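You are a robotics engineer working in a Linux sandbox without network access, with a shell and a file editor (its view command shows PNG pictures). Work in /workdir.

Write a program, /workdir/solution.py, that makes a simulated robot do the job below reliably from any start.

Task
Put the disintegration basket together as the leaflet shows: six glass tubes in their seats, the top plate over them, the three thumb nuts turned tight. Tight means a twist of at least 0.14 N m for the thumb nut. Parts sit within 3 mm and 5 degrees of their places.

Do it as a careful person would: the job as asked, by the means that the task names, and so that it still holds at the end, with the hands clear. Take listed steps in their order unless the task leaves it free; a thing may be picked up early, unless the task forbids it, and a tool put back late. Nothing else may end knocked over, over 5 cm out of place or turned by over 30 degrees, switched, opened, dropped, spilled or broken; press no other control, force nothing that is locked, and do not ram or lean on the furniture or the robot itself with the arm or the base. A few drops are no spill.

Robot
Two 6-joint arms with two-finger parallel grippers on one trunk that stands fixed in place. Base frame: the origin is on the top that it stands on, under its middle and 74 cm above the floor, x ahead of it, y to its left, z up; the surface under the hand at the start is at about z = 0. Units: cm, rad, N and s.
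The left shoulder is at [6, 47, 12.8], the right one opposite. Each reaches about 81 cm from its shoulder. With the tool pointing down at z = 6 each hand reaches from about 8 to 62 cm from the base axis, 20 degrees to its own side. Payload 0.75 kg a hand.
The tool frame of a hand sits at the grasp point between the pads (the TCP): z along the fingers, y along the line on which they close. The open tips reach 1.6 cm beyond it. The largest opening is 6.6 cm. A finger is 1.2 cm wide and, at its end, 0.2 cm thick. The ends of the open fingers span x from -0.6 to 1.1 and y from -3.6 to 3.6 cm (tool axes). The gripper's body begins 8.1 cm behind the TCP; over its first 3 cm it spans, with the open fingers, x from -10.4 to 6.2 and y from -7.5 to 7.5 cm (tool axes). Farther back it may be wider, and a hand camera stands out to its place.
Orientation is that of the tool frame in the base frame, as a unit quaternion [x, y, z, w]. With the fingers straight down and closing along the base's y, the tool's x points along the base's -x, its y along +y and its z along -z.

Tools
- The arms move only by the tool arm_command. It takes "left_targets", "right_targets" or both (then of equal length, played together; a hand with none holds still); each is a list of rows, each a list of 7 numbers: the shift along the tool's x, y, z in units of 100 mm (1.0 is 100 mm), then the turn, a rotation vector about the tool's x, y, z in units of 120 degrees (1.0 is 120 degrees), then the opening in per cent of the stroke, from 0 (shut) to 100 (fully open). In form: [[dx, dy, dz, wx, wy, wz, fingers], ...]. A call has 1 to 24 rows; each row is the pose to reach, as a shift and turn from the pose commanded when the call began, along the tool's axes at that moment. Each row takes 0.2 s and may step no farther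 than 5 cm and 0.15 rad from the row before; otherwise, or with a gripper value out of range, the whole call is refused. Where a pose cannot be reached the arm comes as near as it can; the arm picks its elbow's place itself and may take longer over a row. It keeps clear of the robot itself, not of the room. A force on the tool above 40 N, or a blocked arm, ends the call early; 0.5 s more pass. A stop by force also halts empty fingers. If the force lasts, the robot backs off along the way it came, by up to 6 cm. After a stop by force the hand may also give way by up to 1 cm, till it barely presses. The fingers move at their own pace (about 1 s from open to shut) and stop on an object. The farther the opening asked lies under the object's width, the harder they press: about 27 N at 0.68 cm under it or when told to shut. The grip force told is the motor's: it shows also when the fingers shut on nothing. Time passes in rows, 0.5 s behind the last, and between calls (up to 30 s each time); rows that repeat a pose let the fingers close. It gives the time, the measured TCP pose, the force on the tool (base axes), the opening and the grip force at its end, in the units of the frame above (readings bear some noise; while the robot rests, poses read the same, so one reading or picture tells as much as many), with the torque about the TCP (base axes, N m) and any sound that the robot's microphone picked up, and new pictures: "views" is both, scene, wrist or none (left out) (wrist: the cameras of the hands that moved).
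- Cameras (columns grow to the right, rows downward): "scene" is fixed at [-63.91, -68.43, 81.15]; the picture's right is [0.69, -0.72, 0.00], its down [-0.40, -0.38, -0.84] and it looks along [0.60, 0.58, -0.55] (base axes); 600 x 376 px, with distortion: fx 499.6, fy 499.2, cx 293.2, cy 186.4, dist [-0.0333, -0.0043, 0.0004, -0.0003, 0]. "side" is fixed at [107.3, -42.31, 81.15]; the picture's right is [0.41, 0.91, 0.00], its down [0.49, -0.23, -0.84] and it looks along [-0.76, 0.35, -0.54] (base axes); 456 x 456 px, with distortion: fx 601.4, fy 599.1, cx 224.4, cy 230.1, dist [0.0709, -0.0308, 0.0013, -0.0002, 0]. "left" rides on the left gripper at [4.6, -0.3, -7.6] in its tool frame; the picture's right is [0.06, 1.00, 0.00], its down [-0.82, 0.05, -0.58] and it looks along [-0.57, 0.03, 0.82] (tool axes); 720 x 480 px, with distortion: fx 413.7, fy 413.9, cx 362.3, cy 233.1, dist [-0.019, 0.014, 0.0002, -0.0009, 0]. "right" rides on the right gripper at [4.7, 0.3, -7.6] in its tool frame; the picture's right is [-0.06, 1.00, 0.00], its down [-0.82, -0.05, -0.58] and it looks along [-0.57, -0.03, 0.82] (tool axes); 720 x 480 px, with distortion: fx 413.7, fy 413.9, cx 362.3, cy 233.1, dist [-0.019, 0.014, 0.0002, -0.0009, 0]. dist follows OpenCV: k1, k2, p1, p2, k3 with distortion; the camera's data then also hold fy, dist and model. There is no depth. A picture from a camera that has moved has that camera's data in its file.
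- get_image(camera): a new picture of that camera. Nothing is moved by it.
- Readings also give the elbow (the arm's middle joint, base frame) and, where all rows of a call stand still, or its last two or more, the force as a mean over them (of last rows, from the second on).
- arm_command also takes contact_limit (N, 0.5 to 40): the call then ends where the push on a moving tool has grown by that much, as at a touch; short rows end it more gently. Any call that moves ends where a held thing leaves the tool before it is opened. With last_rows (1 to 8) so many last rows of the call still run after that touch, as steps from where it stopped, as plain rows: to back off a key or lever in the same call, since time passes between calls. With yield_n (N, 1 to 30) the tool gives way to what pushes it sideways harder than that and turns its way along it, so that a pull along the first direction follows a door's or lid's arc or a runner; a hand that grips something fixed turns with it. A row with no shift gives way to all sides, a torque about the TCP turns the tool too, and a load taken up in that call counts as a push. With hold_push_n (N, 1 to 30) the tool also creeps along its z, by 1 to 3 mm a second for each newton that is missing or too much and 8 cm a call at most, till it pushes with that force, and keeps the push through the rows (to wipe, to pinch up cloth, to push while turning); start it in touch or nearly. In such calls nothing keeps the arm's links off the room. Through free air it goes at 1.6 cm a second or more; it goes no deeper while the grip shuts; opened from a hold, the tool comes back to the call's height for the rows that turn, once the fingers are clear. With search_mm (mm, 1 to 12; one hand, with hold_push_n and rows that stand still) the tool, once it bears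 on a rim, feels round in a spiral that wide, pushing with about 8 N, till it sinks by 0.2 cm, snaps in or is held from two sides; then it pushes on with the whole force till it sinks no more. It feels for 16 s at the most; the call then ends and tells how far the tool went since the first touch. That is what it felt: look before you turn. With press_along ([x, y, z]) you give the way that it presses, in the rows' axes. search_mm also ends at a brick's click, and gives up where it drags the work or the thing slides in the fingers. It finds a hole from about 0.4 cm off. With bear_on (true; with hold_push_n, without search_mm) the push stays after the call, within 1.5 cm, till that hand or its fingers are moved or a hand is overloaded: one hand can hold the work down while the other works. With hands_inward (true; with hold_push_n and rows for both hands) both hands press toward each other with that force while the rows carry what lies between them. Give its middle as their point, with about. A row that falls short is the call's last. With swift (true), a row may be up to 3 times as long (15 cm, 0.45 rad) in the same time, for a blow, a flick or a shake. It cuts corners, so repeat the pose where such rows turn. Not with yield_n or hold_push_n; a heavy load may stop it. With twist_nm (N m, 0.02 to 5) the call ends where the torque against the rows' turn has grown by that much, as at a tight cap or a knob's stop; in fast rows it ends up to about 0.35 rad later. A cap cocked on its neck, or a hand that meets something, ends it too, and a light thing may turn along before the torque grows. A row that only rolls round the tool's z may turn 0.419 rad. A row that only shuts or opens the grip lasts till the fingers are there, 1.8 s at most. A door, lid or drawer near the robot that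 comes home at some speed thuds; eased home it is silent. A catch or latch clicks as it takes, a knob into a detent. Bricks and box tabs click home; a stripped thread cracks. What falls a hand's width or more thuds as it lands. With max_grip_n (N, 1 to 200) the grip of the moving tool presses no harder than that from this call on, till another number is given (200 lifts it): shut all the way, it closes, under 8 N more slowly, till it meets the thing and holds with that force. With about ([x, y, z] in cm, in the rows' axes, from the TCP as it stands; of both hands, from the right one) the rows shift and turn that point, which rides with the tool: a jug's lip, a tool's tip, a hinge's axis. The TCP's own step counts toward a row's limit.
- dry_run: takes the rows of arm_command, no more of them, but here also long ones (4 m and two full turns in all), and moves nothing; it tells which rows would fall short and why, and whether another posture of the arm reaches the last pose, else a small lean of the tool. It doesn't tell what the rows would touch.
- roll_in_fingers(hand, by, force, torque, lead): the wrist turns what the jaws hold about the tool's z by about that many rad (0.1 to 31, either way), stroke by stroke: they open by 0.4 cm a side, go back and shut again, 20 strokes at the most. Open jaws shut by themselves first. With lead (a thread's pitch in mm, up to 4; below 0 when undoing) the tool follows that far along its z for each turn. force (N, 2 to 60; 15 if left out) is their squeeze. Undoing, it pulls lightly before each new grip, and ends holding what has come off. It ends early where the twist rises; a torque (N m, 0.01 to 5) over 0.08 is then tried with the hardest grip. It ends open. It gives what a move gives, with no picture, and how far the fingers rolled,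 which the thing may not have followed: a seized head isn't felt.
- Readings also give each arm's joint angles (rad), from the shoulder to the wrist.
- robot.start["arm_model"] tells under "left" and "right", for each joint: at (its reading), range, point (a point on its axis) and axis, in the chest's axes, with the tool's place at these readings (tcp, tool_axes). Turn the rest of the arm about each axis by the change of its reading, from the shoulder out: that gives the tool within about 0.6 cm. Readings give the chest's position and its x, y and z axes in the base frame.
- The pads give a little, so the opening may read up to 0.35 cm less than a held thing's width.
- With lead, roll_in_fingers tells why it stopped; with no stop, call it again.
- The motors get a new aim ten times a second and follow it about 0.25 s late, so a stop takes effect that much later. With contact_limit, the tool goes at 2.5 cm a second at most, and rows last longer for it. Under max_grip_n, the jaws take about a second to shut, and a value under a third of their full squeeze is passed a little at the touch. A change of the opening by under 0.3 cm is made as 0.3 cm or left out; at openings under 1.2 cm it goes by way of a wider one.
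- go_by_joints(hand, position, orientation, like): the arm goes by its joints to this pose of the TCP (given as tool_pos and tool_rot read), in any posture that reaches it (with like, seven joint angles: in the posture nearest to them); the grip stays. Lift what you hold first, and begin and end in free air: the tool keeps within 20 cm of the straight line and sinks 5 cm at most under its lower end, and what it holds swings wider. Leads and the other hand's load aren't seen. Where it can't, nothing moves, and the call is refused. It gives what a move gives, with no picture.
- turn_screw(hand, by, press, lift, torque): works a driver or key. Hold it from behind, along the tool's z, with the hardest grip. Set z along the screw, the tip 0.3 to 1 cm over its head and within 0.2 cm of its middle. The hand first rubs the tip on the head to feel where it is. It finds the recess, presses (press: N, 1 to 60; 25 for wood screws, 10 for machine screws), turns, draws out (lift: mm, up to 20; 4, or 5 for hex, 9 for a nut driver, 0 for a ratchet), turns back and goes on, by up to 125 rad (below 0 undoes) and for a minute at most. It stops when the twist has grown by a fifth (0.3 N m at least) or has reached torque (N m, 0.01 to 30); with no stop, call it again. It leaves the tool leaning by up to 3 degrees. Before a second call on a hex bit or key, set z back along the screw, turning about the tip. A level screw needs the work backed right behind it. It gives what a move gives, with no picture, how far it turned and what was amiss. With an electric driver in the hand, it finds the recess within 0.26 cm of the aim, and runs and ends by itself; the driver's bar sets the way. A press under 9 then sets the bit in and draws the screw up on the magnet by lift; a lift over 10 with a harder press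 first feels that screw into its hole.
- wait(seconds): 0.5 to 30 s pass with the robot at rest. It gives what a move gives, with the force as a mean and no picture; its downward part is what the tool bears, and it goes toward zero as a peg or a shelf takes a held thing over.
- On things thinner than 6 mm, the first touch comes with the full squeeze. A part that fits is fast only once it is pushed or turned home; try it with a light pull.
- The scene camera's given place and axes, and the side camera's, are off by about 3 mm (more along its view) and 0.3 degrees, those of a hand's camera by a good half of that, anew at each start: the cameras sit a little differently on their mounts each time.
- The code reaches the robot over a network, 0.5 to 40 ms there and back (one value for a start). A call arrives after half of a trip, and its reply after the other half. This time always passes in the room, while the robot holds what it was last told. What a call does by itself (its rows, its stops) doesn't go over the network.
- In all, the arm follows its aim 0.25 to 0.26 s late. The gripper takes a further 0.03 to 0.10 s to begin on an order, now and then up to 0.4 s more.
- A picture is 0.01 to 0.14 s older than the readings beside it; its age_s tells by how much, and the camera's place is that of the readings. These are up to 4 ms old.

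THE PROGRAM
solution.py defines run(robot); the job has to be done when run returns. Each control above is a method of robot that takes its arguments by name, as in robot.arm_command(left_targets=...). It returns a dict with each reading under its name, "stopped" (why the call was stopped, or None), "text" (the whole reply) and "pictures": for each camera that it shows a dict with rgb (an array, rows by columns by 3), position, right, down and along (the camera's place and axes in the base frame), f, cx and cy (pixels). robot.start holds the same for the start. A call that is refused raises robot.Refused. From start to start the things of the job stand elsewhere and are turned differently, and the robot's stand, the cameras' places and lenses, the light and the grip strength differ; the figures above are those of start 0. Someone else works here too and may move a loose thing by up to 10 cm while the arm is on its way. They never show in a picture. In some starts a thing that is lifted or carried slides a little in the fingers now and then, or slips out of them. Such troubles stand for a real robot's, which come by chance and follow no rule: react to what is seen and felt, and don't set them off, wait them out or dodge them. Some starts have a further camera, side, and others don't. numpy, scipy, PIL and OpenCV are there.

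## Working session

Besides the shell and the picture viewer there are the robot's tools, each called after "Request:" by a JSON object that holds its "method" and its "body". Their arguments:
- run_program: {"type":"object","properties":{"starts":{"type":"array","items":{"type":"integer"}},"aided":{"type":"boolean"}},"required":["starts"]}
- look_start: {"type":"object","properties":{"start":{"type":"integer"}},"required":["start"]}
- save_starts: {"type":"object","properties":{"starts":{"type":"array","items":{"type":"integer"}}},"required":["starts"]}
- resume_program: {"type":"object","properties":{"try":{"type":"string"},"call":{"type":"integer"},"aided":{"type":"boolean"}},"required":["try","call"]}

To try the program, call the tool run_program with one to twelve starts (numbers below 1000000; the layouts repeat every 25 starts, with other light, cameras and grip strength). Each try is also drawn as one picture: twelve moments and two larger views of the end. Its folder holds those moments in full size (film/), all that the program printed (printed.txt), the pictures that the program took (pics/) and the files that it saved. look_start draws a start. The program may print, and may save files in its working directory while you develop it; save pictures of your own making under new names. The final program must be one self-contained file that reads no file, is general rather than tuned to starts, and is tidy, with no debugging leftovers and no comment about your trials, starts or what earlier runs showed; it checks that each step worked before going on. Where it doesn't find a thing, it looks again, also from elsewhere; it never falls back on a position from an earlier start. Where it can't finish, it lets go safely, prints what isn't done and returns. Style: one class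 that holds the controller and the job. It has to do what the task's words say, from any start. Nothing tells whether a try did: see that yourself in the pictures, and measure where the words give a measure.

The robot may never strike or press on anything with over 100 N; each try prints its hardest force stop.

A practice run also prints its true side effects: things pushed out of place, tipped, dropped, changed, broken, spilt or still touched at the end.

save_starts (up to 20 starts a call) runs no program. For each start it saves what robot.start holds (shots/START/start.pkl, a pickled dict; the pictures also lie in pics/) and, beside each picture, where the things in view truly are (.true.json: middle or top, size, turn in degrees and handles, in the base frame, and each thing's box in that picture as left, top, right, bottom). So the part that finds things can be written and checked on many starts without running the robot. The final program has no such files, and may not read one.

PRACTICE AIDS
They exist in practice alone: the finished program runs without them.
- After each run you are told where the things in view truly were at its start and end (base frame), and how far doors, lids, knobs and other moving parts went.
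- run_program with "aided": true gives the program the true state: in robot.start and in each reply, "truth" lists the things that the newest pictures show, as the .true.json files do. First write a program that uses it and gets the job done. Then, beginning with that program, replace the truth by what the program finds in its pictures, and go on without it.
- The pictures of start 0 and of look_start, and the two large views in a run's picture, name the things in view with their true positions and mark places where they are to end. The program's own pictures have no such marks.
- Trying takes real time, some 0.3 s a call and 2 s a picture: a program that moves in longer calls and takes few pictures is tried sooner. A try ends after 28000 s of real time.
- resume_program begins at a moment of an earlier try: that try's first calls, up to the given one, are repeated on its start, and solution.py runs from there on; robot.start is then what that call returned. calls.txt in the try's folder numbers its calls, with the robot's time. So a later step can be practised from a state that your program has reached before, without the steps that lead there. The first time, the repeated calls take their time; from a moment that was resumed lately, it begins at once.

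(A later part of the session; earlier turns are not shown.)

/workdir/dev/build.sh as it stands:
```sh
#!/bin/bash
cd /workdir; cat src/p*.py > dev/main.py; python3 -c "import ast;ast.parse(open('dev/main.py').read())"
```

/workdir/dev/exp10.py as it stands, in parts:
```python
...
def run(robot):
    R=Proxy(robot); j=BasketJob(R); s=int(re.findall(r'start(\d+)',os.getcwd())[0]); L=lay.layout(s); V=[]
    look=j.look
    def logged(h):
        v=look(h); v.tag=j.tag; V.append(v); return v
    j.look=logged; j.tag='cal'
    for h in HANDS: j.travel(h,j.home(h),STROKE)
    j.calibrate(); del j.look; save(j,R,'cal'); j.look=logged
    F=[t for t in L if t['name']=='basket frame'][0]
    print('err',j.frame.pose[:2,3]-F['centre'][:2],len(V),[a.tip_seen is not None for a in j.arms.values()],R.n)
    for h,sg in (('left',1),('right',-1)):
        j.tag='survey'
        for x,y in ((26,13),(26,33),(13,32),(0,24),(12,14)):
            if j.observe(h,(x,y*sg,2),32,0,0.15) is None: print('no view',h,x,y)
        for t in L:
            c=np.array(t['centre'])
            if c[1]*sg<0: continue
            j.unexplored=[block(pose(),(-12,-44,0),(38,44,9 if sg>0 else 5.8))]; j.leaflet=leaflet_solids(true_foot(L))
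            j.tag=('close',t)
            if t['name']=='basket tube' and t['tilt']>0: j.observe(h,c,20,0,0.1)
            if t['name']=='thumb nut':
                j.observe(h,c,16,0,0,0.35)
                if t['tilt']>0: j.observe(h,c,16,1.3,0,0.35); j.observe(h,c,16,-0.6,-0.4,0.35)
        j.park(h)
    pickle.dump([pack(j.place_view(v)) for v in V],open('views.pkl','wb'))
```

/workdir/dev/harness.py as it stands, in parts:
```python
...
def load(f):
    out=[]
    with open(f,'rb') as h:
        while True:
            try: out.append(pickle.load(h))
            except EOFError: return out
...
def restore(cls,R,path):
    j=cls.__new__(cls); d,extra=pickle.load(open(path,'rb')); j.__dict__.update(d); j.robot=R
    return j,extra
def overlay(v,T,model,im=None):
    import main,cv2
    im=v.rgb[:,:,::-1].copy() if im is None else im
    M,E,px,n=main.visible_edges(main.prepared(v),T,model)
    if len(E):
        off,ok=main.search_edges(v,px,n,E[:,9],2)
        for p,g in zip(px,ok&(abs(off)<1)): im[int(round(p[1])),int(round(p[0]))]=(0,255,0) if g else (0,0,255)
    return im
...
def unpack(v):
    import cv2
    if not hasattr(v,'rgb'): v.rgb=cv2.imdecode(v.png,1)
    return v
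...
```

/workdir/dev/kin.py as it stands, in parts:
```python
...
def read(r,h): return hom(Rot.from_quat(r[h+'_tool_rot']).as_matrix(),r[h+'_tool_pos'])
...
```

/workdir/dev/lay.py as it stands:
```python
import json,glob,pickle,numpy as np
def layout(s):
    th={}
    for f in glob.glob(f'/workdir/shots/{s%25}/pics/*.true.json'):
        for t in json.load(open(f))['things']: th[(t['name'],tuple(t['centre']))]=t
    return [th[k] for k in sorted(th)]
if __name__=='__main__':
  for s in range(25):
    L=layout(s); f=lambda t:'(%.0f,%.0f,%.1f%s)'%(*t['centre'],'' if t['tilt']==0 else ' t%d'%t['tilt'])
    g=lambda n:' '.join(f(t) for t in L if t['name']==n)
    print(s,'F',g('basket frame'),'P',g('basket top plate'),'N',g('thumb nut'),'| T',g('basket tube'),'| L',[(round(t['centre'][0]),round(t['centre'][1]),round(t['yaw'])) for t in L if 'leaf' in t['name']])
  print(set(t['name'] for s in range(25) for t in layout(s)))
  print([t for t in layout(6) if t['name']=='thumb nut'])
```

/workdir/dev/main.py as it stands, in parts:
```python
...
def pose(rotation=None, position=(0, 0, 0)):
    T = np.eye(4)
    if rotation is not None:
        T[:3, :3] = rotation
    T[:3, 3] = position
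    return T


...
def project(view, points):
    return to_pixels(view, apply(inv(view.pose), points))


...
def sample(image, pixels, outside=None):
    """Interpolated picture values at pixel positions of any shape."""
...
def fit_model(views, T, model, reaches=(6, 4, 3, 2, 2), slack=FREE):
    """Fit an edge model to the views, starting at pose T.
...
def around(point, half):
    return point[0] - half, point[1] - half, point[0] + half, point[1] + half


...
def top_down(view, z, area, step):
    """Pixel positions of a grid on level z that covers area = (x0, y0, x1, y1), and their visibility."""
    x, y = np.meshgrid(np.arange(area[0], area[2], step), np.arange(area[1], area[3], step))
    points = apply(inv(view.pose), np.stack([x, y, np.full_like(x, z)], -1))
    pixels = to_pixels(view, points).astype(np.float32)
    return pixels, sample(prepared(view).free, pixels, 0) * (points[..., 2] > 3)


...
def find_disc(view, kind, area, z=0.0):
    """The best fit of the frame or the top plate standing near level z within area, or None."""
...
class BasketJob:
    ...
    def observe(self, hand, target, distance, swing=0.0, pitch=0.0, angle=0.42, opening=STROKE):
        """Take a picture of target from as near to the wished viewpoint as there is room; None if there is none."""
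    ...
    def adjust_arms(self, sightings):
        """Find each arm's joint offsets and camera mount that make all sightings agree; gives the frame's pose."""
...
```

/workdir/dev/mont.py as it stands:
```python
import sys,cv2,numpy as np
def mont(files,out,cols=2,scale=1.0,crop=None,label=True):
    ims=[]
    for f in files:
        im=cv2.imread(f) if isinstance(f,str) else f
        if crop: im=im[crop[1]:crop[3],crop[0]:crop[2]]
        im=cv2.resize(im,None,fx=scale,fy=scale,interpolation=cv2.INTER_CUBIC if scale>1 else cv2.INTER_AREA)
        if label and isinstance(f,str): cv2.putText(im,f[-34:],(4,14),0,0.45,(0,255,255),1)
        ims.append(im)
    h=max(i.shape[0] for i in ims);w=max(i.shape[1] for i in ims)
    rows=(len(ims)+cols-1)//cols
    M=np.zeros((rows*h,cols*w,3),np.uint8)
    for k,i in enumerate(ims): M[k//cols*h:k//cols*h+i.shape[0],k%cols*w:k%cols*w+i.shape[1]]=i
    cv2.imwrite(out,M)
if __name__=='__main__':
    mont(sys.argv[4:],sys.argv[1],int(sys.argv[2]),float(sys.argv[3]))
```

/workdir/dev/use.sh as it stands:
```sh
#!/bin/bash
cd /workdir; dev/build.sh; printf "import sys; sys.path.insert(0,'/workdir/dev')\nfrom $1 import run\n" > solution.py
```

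```bash
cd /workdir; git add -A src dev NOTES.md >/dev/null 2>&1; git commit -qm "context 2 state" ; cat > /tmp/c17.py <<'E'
import sys; sys.path.insert(0,'/workdir/dev')
from main import *
from harness import *
import lay, mont
np.set_printoptions(precision=3,suppress=True,linewidth=200)
for s in (0,6,15,17):
    d,_=pickle.load(open(f'/workdir/runs/017_start{s}/ck_cal.pkl','rb'))
    for h,a in d['arms'].items(): print(s,h,a.offsets,a.mount_error)
    print(d['frame'].pose[:3,3],[t['centre'] for t in lay.layout(s) if t['name']=='basket frame'])
V=[unpack(v) for v in pickle.load(open('/workdir/runs/017_start17/views.pkl','rb'))]
ims=[]
for v in V:
    if v.tag=='cal':
        f=find_disc(v,'frame',(2,-24,40,24))
        print(v.hand,f and f.pose[:3,3],f and f.score)
        ims.append(overlay(v,f.pose,frame_edges) if f else v.rgb[:,:,::-1])
mont.mont(ims,'/workdir/v/a.png',4,0.5)
E
python3 /tmp/c17.py
```

```text
0 left [ 0.019 -0.002  0.008 -0.018 -0.028 -0.005] [ 0.003 -0.005 -0.003  0.235 -0.136  0.075]
0 right [ 0.015  0.013 -0.002 -0.046  0.007  0.03 ] [-0.004 -0.002 -0.001  0.049 -0.041 -0.147]
[18.702  5.901  0.   ] [[18.9, 6.1, 4.6]]
6 left [-0.024 -0.008  0.004  0.063  0.018 -0.028] [-0.004  0.001  0.     0.148  0.007  0.139]
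6 right [ 0.008  0.008  0.001 -0.019 -0.     0.015] [-0.007 -0.001 -0.    -0.052  0.02  -0.211]
[14.969  4.951  0.   ] [[15.1, 5.2, 4.6]]
15 left [-0.025 -0.006  0.01   0.032  0.004  0.008] [ 0.002 -0.003 -0.002  0.267 -0.059 -0.09 ]
15 right [ 0.025  0.013 -0.006 -0.042 -0.04   0.02 ] [ 0.003 -0.003 -0.002 -0.03   0.136  0.286]
[17.16   3.641  0.   ] [[16.9, 3.6, 4.6]]
17 left [-0.008 -0.009  0.01   0.025 -0.055 -0.07 ] [ 0.001  0.     0.    -0.099  0.127  0.181]
17 right [-0.021 -0.003  0.008  0.051 -0.046  0.052] [-0.002 -0.     0.     0.046  0.054  0.033]
[16.058  1.38   0.   ] [[14.9, 1.4, 4.6]]
left [16.043  1.319  0.033] 0.9820359281437125
left [16.017  1.383 -0.021] 0.9638157894736842
left [16.074  1.327  0.013] 0.910828025477707
left [16.087  1.385 -0.049] 0.9639344262295082
left [16.059  1.357  0.071] 0.9681528662420382
left [16.048  1.388 -0.009] 0.9633333333333334
left [16.067  1.392  0.024] 0.9305993690851735
left [16.13   1.375 -0.068] 0.9668874172185431
right [16.047  1.425  0.023] 0.975
right [16.025  1.363  0.013] 0.966996699669967
right [16.053  1.443  0.039] 0.8821656050955414
right [16.049  1.405 -0.015] 0.9736842105263158
right [16.053  1.441  0.052] 0.9748427672955975
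right [16.081  1.345 -0.004] 0.9801324503311258
right [16.085  1.358  0.017] 0.9776357827476039
right [16.082  1.314 -0.064] 0.973421926910299bash: git: command not found
```

View /workdir/v/a.png

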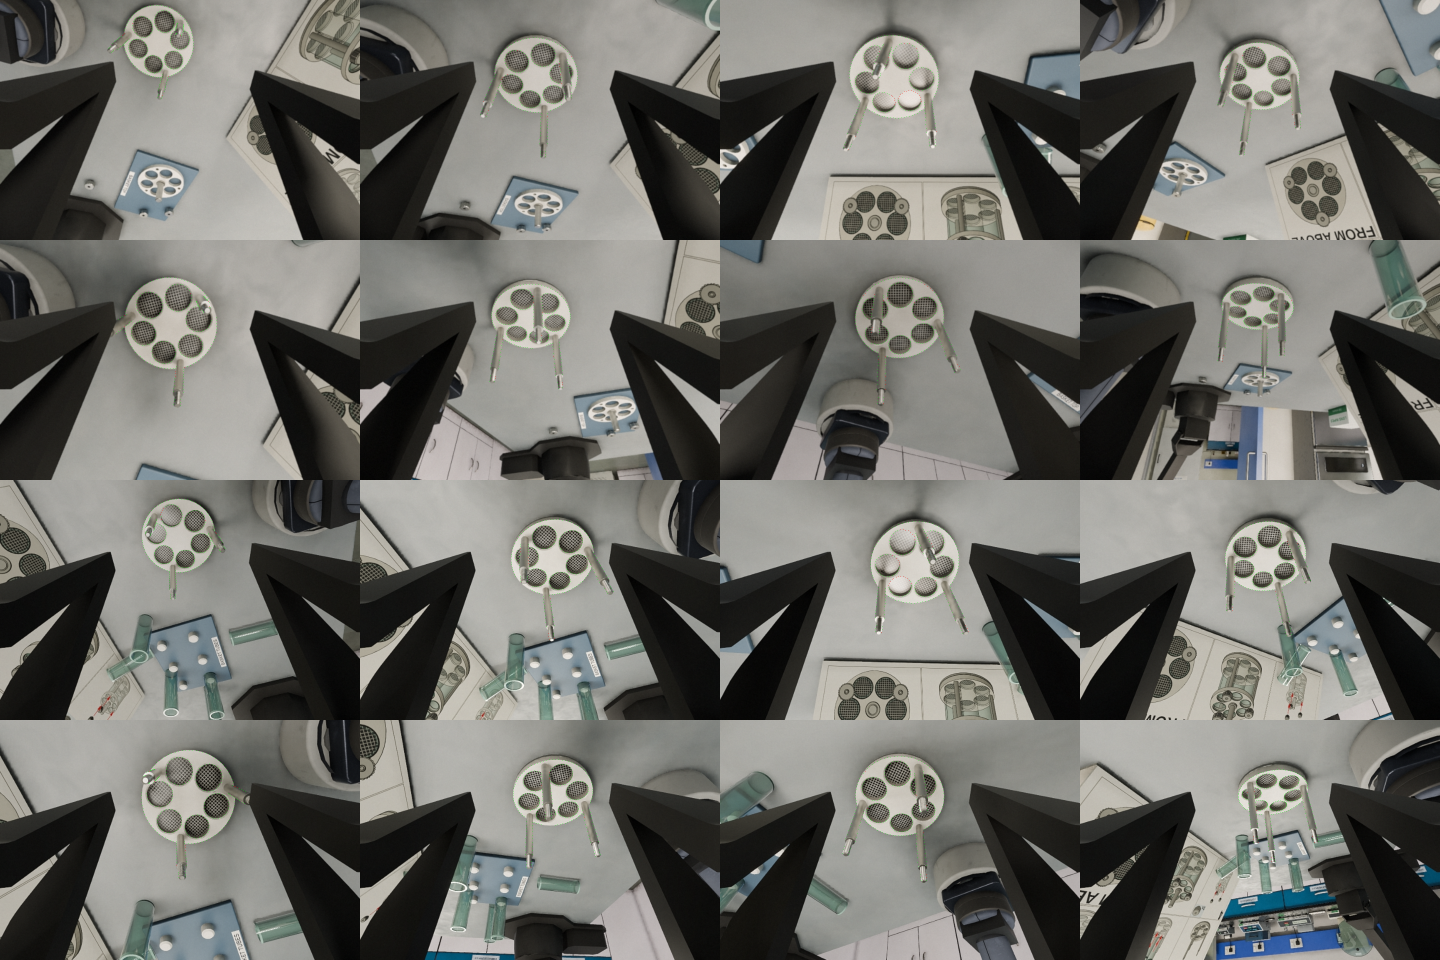

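```bash
cd /workdir; mkdir -p /workdir/bak; cp -r src /workdir/bak/src_ctx2; cat > /tmp/c17b.py <<'E'
import sys; sys.path.insert(0,'/workdir/dev')
import main
from main import *
from harness import *
import lay, mont, time
np.set_printoptions(precision=3,suppress=True,linewidth=200)
for s in (0,6,15,17):
    j,_=restore(BasketJob,None,f'/workdir/runs/017_start{s}/ck_cal.pkl')
    V=[unpack(v) for v in pickle.load(open(f'/workdir/runs/017_start{s}/views.pkl','rb'))]
    S=[]
    for v in V:
        if v.tag=='cal':
            fit=fit_model([v],j.frame.pose,frame_edges,(6,4,2,2))
            spread = inv(fit.information) + np.diag([0.0015] * 3 + [0.03] * 3) ** 2
            S.append(Record(hand=v.hand,q=v.q,pose=fit.pose,seen=inv(v.pose)@fit.pose,weight=np.linalg.cholesky(inv(spread)).T))
    pickle.dump(S,open(f'/tmp/S{s}.pkl','wb'))
    ls=main.least_squares
    for n in (5,30):
        def f(*a,**k):
            k['max_nfev']=n; r=ls(*a,**k); global last; last=r; return r
        main.least_squares=f
        t=time.time(); P,m=j.adjust_arms(S)
        C=inv(last.jac.T@last.jac)
        print(s,n,P[:2,3]-[t['centre'] for t in lay.layout(s) if t['name']=='basket frame'][0][:2],'misfit %.2f'%m,'sd',np.sqrt(np.diag(C))[[0,1,2,3,4,5,24,25,26]],'%.1fs'%(time.time()-t))
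    main.least_squares=ls
E
python3 /tmp/c17b.py
```

```text
0 5 [-0.197 -0.2  ] misfit 0.82 sd [0.002 0.002 0.002 0.001 0.002 0.005 0.084 0.036 0.002] 0.5s
0 30 [-0.197 -0.2  ] misfit 0.82 sd [0.002 0.002 0.002 0.001 0.002 0.005 0.084 0.036 0.002] 0.6s
6 5 [-0.131 -0.249] misfit 0.85 sd [0.002 0.002 0.002 0.001 0.002 0.004 0.091 0.037 0.002] 0.5s
6 30 [-0.131 -0.249] misfit 0.85 sd [0.002 0.002 0.002 0.001 0.002 0.004 0.091 0.037 0.002] 0.6s
15 5 [0.261 0.041] misfit 0.72 sd [0.002 0.002 0.002 0.001 0.001 0.005 0.083 0.034 0.002] 0.5s
15 30 [0.261 0.041] misfit 0.72 sd [0.002 0.002 0.002 0.001 0.001 0.005 0.083 0.034 0.002] 0.6s
17 5 [ 1.159 -0.019] misfit 0.87 sd [0.002 0.002 0.002 0.001 0.002 0.005 0.091 0.043 0.002] 0.5s
17 30 [ 1.159 -0.019] misfit 0.87 sd [0.002 0.002 0.002 0.001 0.002 0.005 0.091 0.043 0.002] 0.7s
```

```bash
cd /workdir; cat > /tmp/c17c.py <<'E'
import sys; sys.path.insert(0,'/workdir/dev')
from main import *
from harness import *
import lay, mont, time
np.set_printoptions(precision=2,suppress=True,linewidth=200)
for s in (0,6,15,17):
    V=[unpack(v) for v in pickle.load(open(f'/workdir/runs/017_start{s}/views.pkl','rb'))]
    c=np.array([t['centre'] for t in lay.layout(s) if t['name']=='basket top plate'][0])
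    for v in V:
        if v.tag=='survey' and v.hand=='right':
            f=find_disc(v,'plate',around(c,9),0.8)
            if f: print(s,f.pose[:3,3]-c*(1,1,0),'%.2f'%f.score)
E
python3 /tmp/c17c.py; python3 - <<'E'
import sys; sys.path.insert(0,'/workdir/dev')
import mont,glob,cv2,pickle
from harness import *
V=[unpack(v) for v in pickle.load(open('/workdir/runs/017_start17/views.pkl','rb'))]
mont.mont([v.rgb[:,:,::-1] for v in V if v.tag!='cal' and v.hand=='left'],'/workdir/v/a.png',3,0.8)
mont.mont([v.rgb[:,:,::-1] for v in V if v.tag!='cal' and v.hand=='right'],'/workdir/v/b.png',3,0.8)
E
```

```text
0 [-0.04 -0.2   0.65] 1.00
0 [ 0.23 -0.36  0.81] 0.99
0 [-0.03 -0.3   0.77] 1.00
6 [-0.07 -0.1   0.64] 1.00
6 [-0.05 -0.12  0.75] 0.99
6 [-0.01 -0.16  0.73] 1.00
15 [0.5  0.07 0.65] 0.98
15 [0.58 0.04 0.6 ] 0.99
15 [0.47 0.08 0.72] 1.00
17 [0.95 0.09 0.63] 1.00
17 [1.08 0.12 0.65] 0.99
17 [1.07 0.05 0.57] 1.00
17 [1.04 0.04 0.63] 0.99
```

View /workdir/v/a.png

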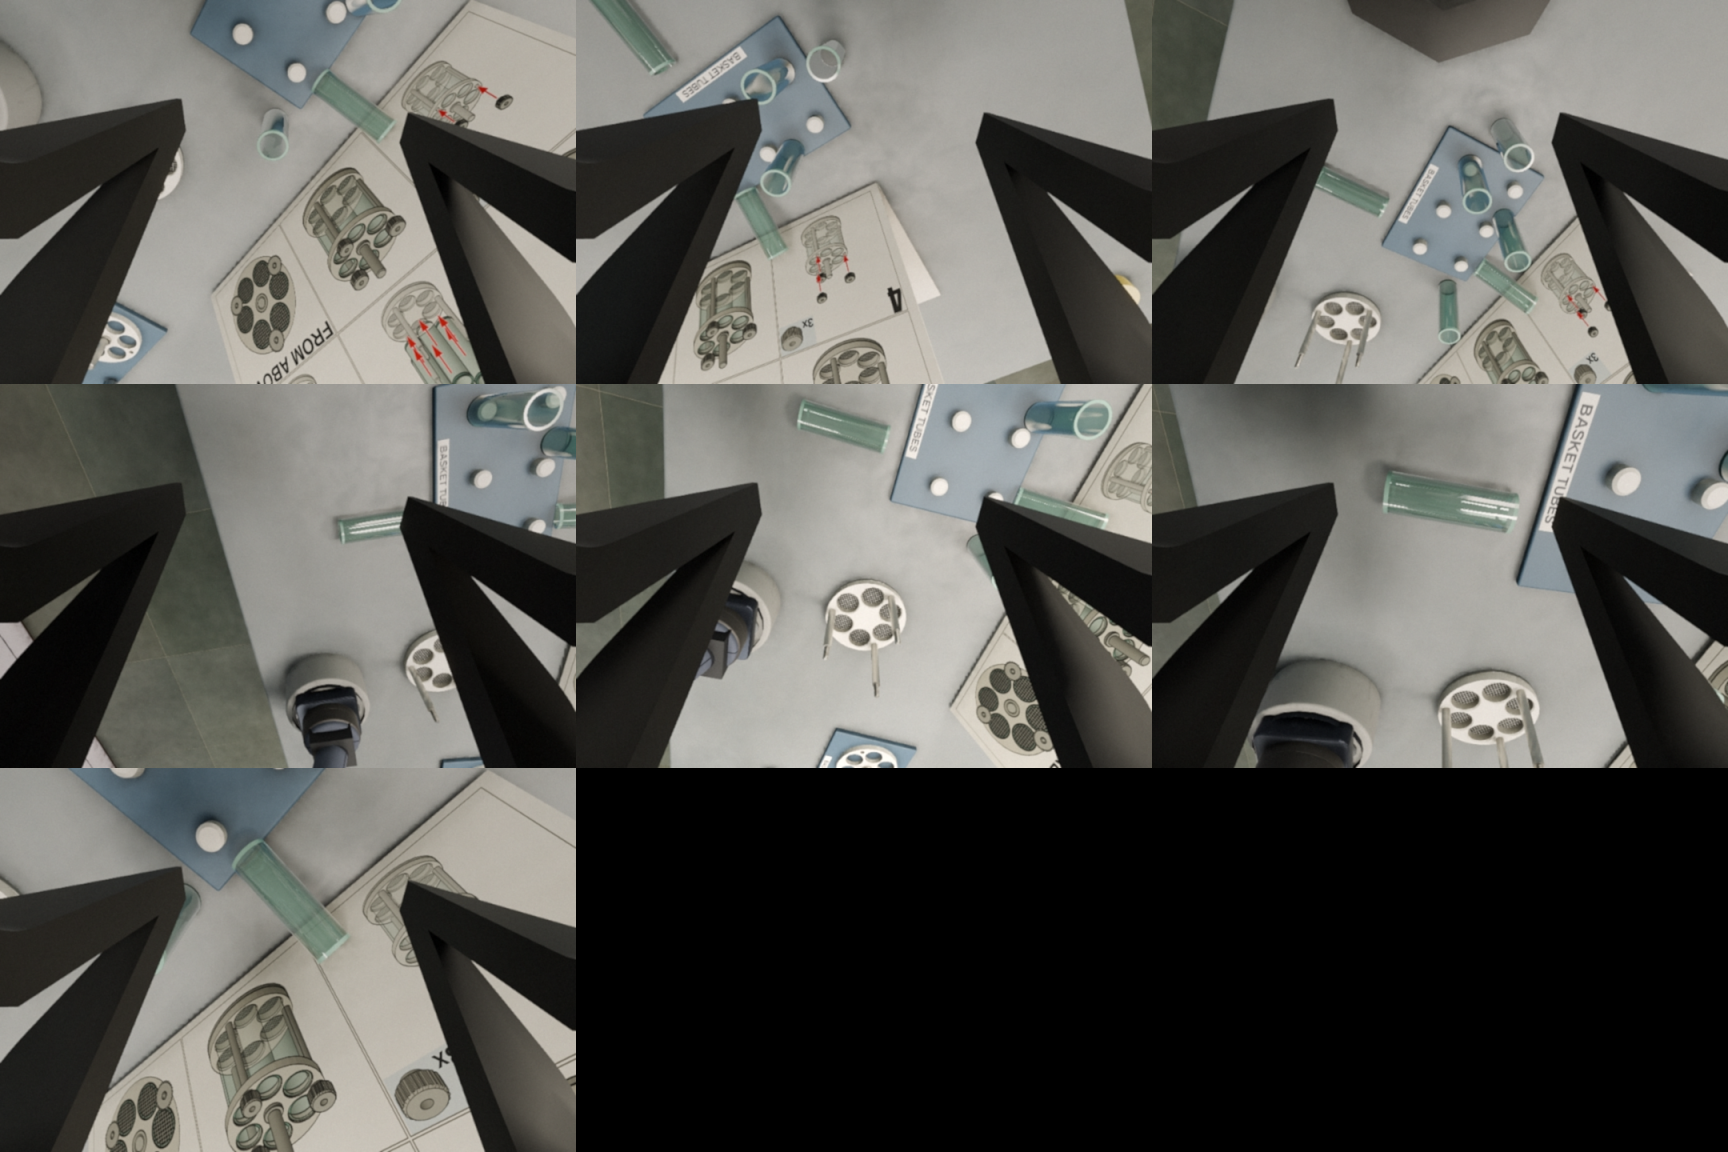

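View /workdir/v/b.png

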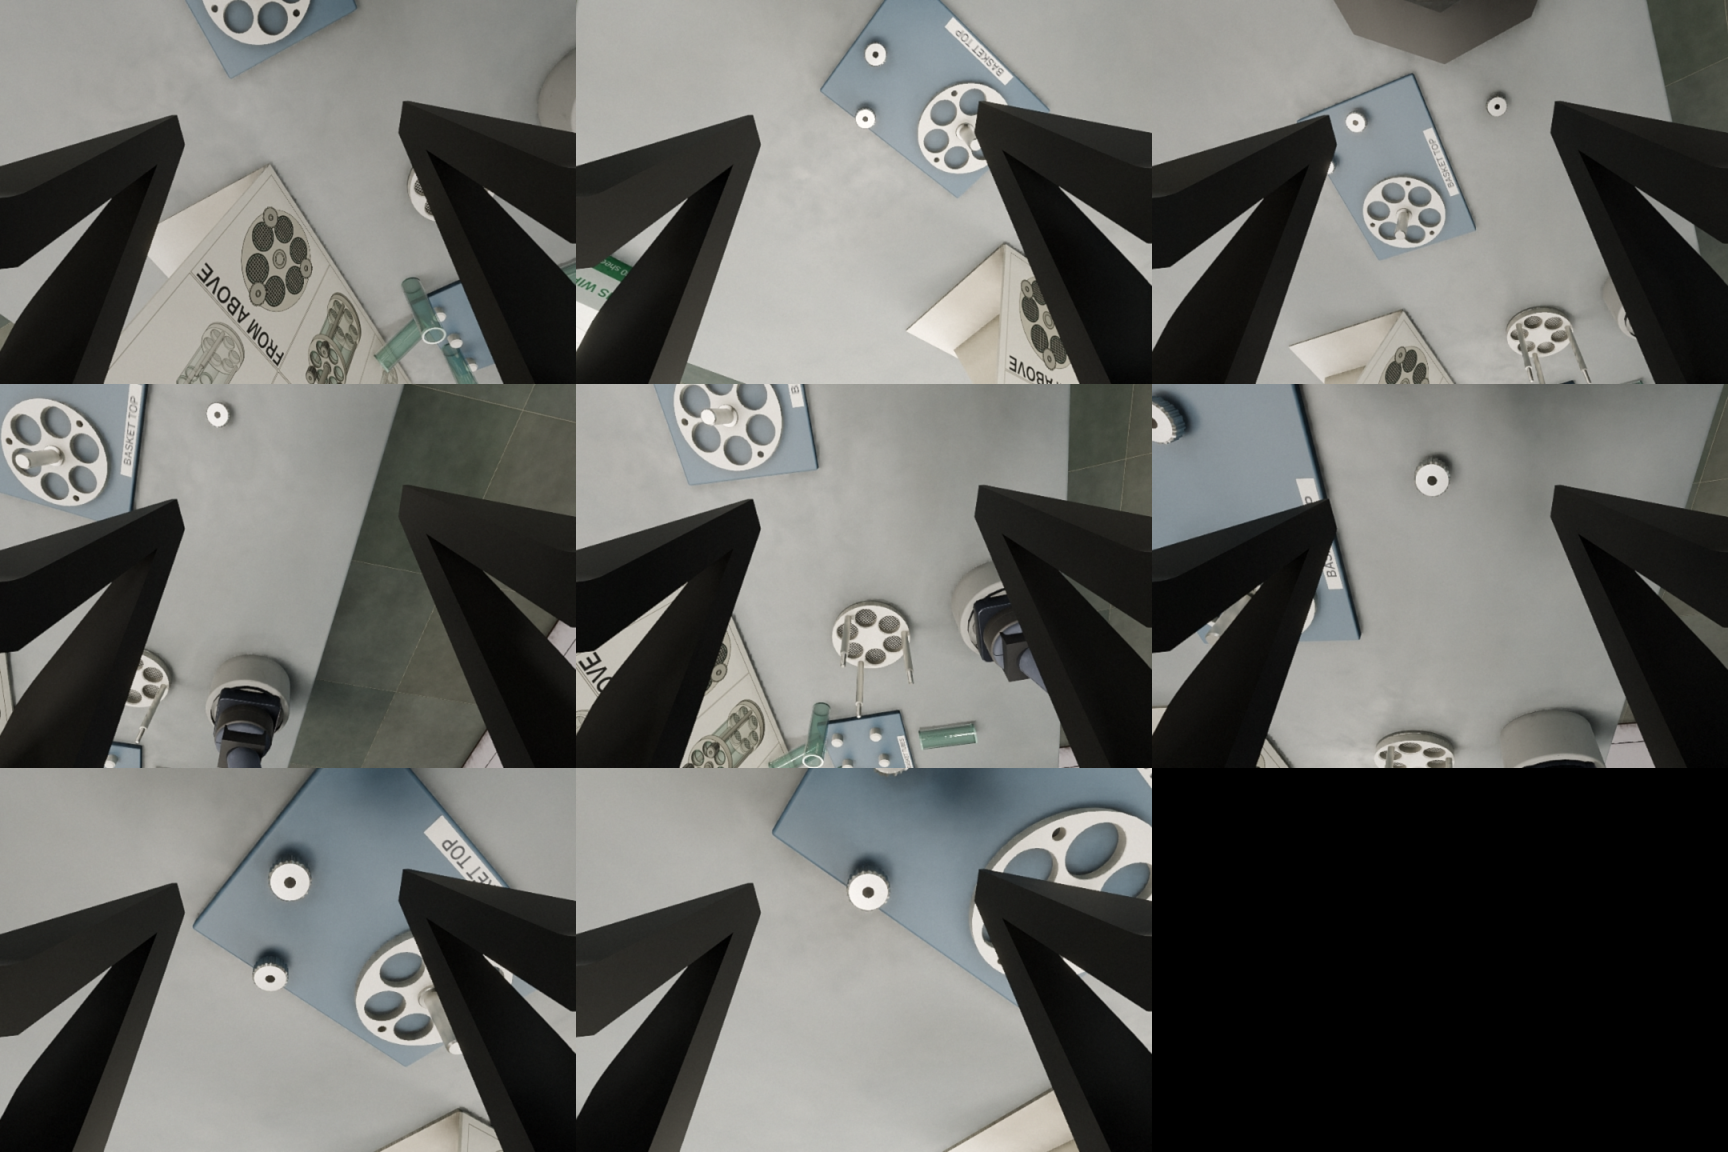

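```bash
cd /workdir
python3 - <<'E'
import sys; sys.path.insert(0,'/workdir/dev')
import mont,glob,cv2,pickle,lay
from main import *
from harness import *
ims=[]
for s in (0,6):
  V=[unpack(v) for v in pickle.load(open(f'/workdir/runs/017_start{s}/views.pkl','rb'))]
  for v in V:
    if v.tag[0]=='close' and v.tag[1]['name']=='thumb nut':
        p=project(v,np.array(v.tag[1]['centre'])).astype(int)
        ims.append(cv2.resize(v.rgb[max(p[1]-50,0):p[1]+50,p[0]-50:p[0]+50,::-1],None,fx=3,fy=3,interpolation=cv2.INTER_CUBIC))
mont.mont(ims,'/workdir/v/a.png',5,1)
for s in range(25):
    print(s,[(t['name'][:9],[round(c) for c in t['centre']],t['size']) for t in lay.layout(s) if t['name'] in('lens wipe box','label tape roll')])
import os
print(os.listdir('shots'))
E
```

```text
0 []
1 []
2 []
3 []
4 [('label tap', [59, 49, 1], [6.4, 6.4, 1.9])]
5 [('label tap', [64, 54, 1], [6.4, 6.4, 1.9])]
6 []
7 []
8 []
9 []
10 []
11 [('lens wipe', [64, -56, 4], [11.0, 11.0, 7.0])]
12 []
13 []
14 []
15 []
16 []
17 []
18 []
19 []
20 [('label tap', [59, 49, 1], [6.4, 6.4, 1.9])]
21 []
22 [('label tap', [64, 54, 1], [6.4, 6.4, 1.9])]
23 [('label tap', [59, 49, 1], [6.4, 6.4, 1.9])]
24 [('label tap', [59, 49, 1], [6.4, 6.4, 1.9])]
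['3', '23', '8', '5', '17', '21', '9', '2', '11', '13', '6', '14', '19', '24', '7', '0', '22', '20', '10', '18', '15', '12', '16', '4', '1']
```

View /workdir/v/a.png

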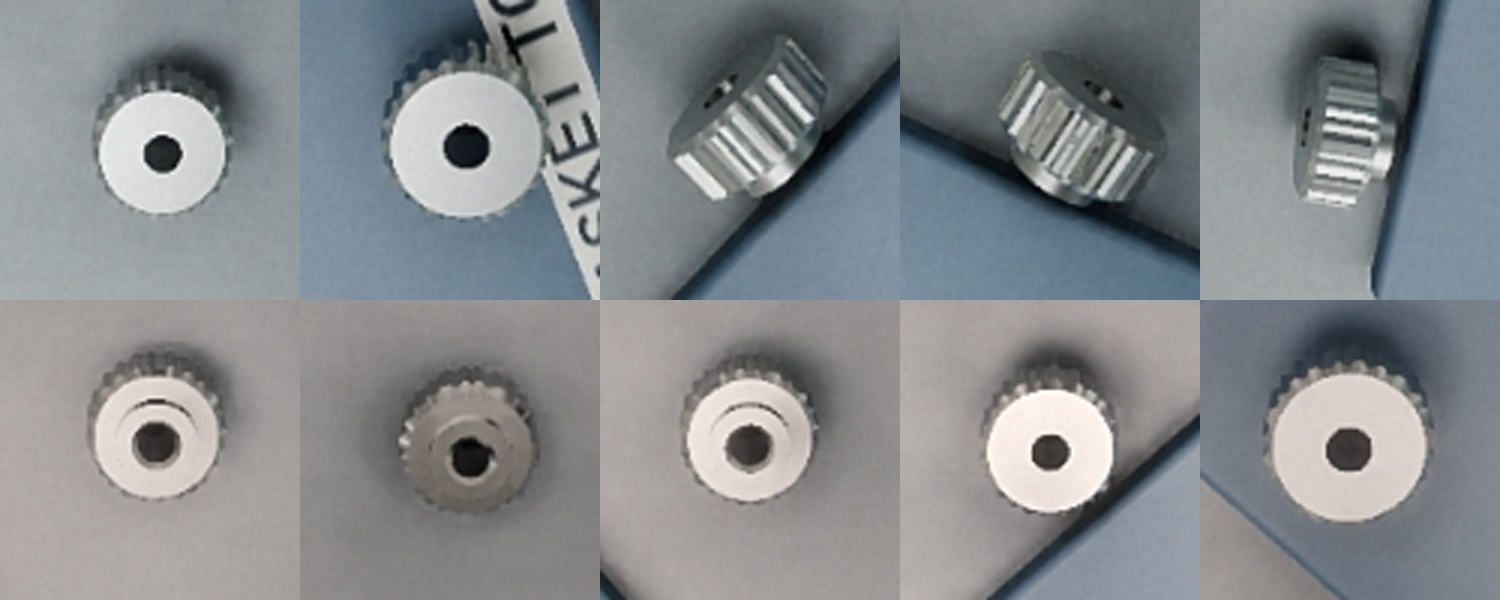

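```bash
cd /workdir; cat > /tmp/cov.py <<'E'
import sys; sys.path.insert(0,'/workdir/dev')
import mont,glob,cv2,pickle,lay
from main import *
from harness import *
ims=[]
area=(-14,-50,46,50)
for s in (17,0):
  V=[unpack(v) for v in pickle.load(open(f'/workdir/runs/017_start{s}/views.pkl','rb'))]
  acc=0;W=0;N=0
  for v in V:
    if v.tag[0]=='close': continue
    px,seen=top_down(v,0.8,area,0.125)
    x,y=np.meshgrid(np.arange(area[0],area[2],.125),np.arange(area[1],area[3],.125))
    e=v.pose[:3,3]; t=np.hypot(x-e[0],y-e[1])/e[2]
    w=seen*np.exp(-(t/0.4)**2)*(t<1.0)
    acc=acc+sample(v.rgb.astype(np.float32),px)*w[...,None]; W=W+w; N=N+(seen*(t<0.8)>0.5)
    if v.tag=='survey': print(v.hand,e.round(1),v.q.round(2))
  ims.append((acc/(W[...,None]+1e-9))[::-1,:,::-1].astype(np.uint8))
  ims.append(cv2.applyColorMap((np.minimum(N,5)*50).astype(np.uint8),cv2.COLORMAP_JET)[::-1].copy())
mont.mont(ims,'/workdir/v/a.png',4,0.9)
j,_=restore(BasketJob,None,f'/workdir/runs/017_start0/ck_cal.pkl'); print(j.arms['left'].chain.limits.round(2))
E
python3 /tmp/cov.py
```

```text
left [21.8 20.2 32.5] [ 1.04  0.06  1.46 -0.03  1.84  0.06]
left [19.  37.9 33.1] [ 0.6  -0.45  1.94 -0.03  1.85  0.05]
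left [ 9.5 39.9 32.9] [ 1.11 -0.72  2.11 -0.03  1.94  0.03]
left [ 2.3 32.1 32.4] [ 1.81 -0.46  1.97 -0.03  1.85  0.05]
left [10.5 22.3 32.7] [ 1.39 -0.14  1.68 -0.03  1.81  0.06]
right [ 21.6 -20.3  32.5] [ 1.05  0.05  1.46 -0.05  1.83 -0.06]
right [ 18.9 -38.   33.1] [ 0.62 -0.45  1.94 -0.05  1.84 -0.07]
right [  9.4 -40.   32.9] [ 1.13 -0.72  2.11 -0.05  1.94 -0.08]
right [  2.  -32.2  32.5] [ 1.84 -0.46  1.97 -0.05  1.85 -0.06]
right [ 10.4 -22.4  32.7] [ 1.41 -0.15  1.68 -0.05  1.8  -0.06]
left [21.8 20.3 32.7] [1.01 0.06 1.45 0.02 1.82 0.  ]
left [19.1 38.1 33. ] [ 0.58 -0.45  1.94  0.02  1.82 -0.01]
left [ 9.5 39.8 32.9] [ 1.1  -0.71  2.11  0.02  1.92 -0.01]
left [ 2.1 32.1 32.6] [ 1.8  -0.45  1.96  0.02  1.82  0.  ]
left [10.7 22.4 32.8] [ 1.36 -0.14  1.67  0.02  1.79 -0.  ]
right [ 21.4 -20.3  32.6] [ 1.03  0.04  1.47  0.05  1.77 -0.04]
right [ 19.  -38.1  33.1] [ 0.58 -0.47  1.95  0.04  1.78 -0.05]
right [  9.3 -39.8  33.1] [ 1.1  -0.73  2.11  0.04  1.88 -0.05]
right [  2.1 -32.4  32.5] [ 1.8  -0.48  1.98  0.05  1.78 -0.04]
right [ 10.4 -22.6  32.8] [ 1.37 -0.16  1.69  0.04  1.74 -0.04]
[[-3.05  3.05]
 [-1.82  1.22]
 [ 0.03  3.11]
 [-3.05  3.05]
 [-1.83  2.2 ]
 [-3.05  3.05]]
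```

View /workdir/v/a.png

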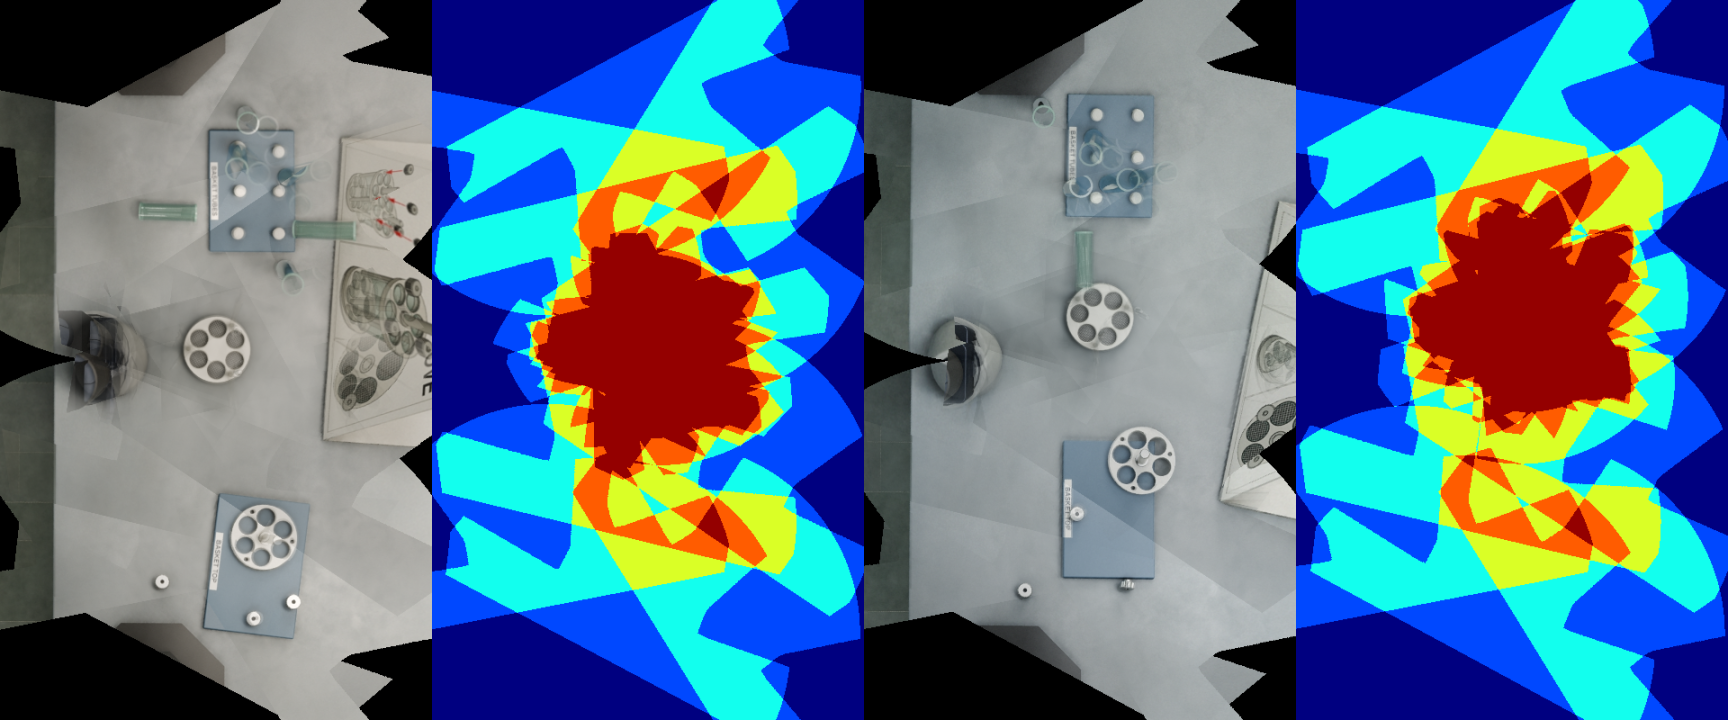

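```bash
cd /workdir; python3 - <<'E'
s=open('dev/exp10.py').read()
s=s.replace("for x,y in ((26,13),(26,33),(13,32),(0,24),(12,14)):","for x,y,sw in ((26,13,0),(29,25,0),(27,38,0),(18,24,1.4),(15,33,0),(2,32,0),(0,21,0),(12,14,0)):")
s=s.replace("(x,y*sg,2),32,0,0.15)","(x,y*sg,2),32,sw*sg,0.15)")
s=s.replace("if t['name']=='basket tube' and t['tilt']>0: j.observe(h,c,20,0,0.1)","if t['name']=='basket tube' and t['tilt']>0: j.observe(h,c,20,0,0.1); j.observe(h,c,20,0.6,-0.45)")
open('dev/exp10.py','w').write(s)
E
dev/use.sh exp10
```

```text
(no output)
```

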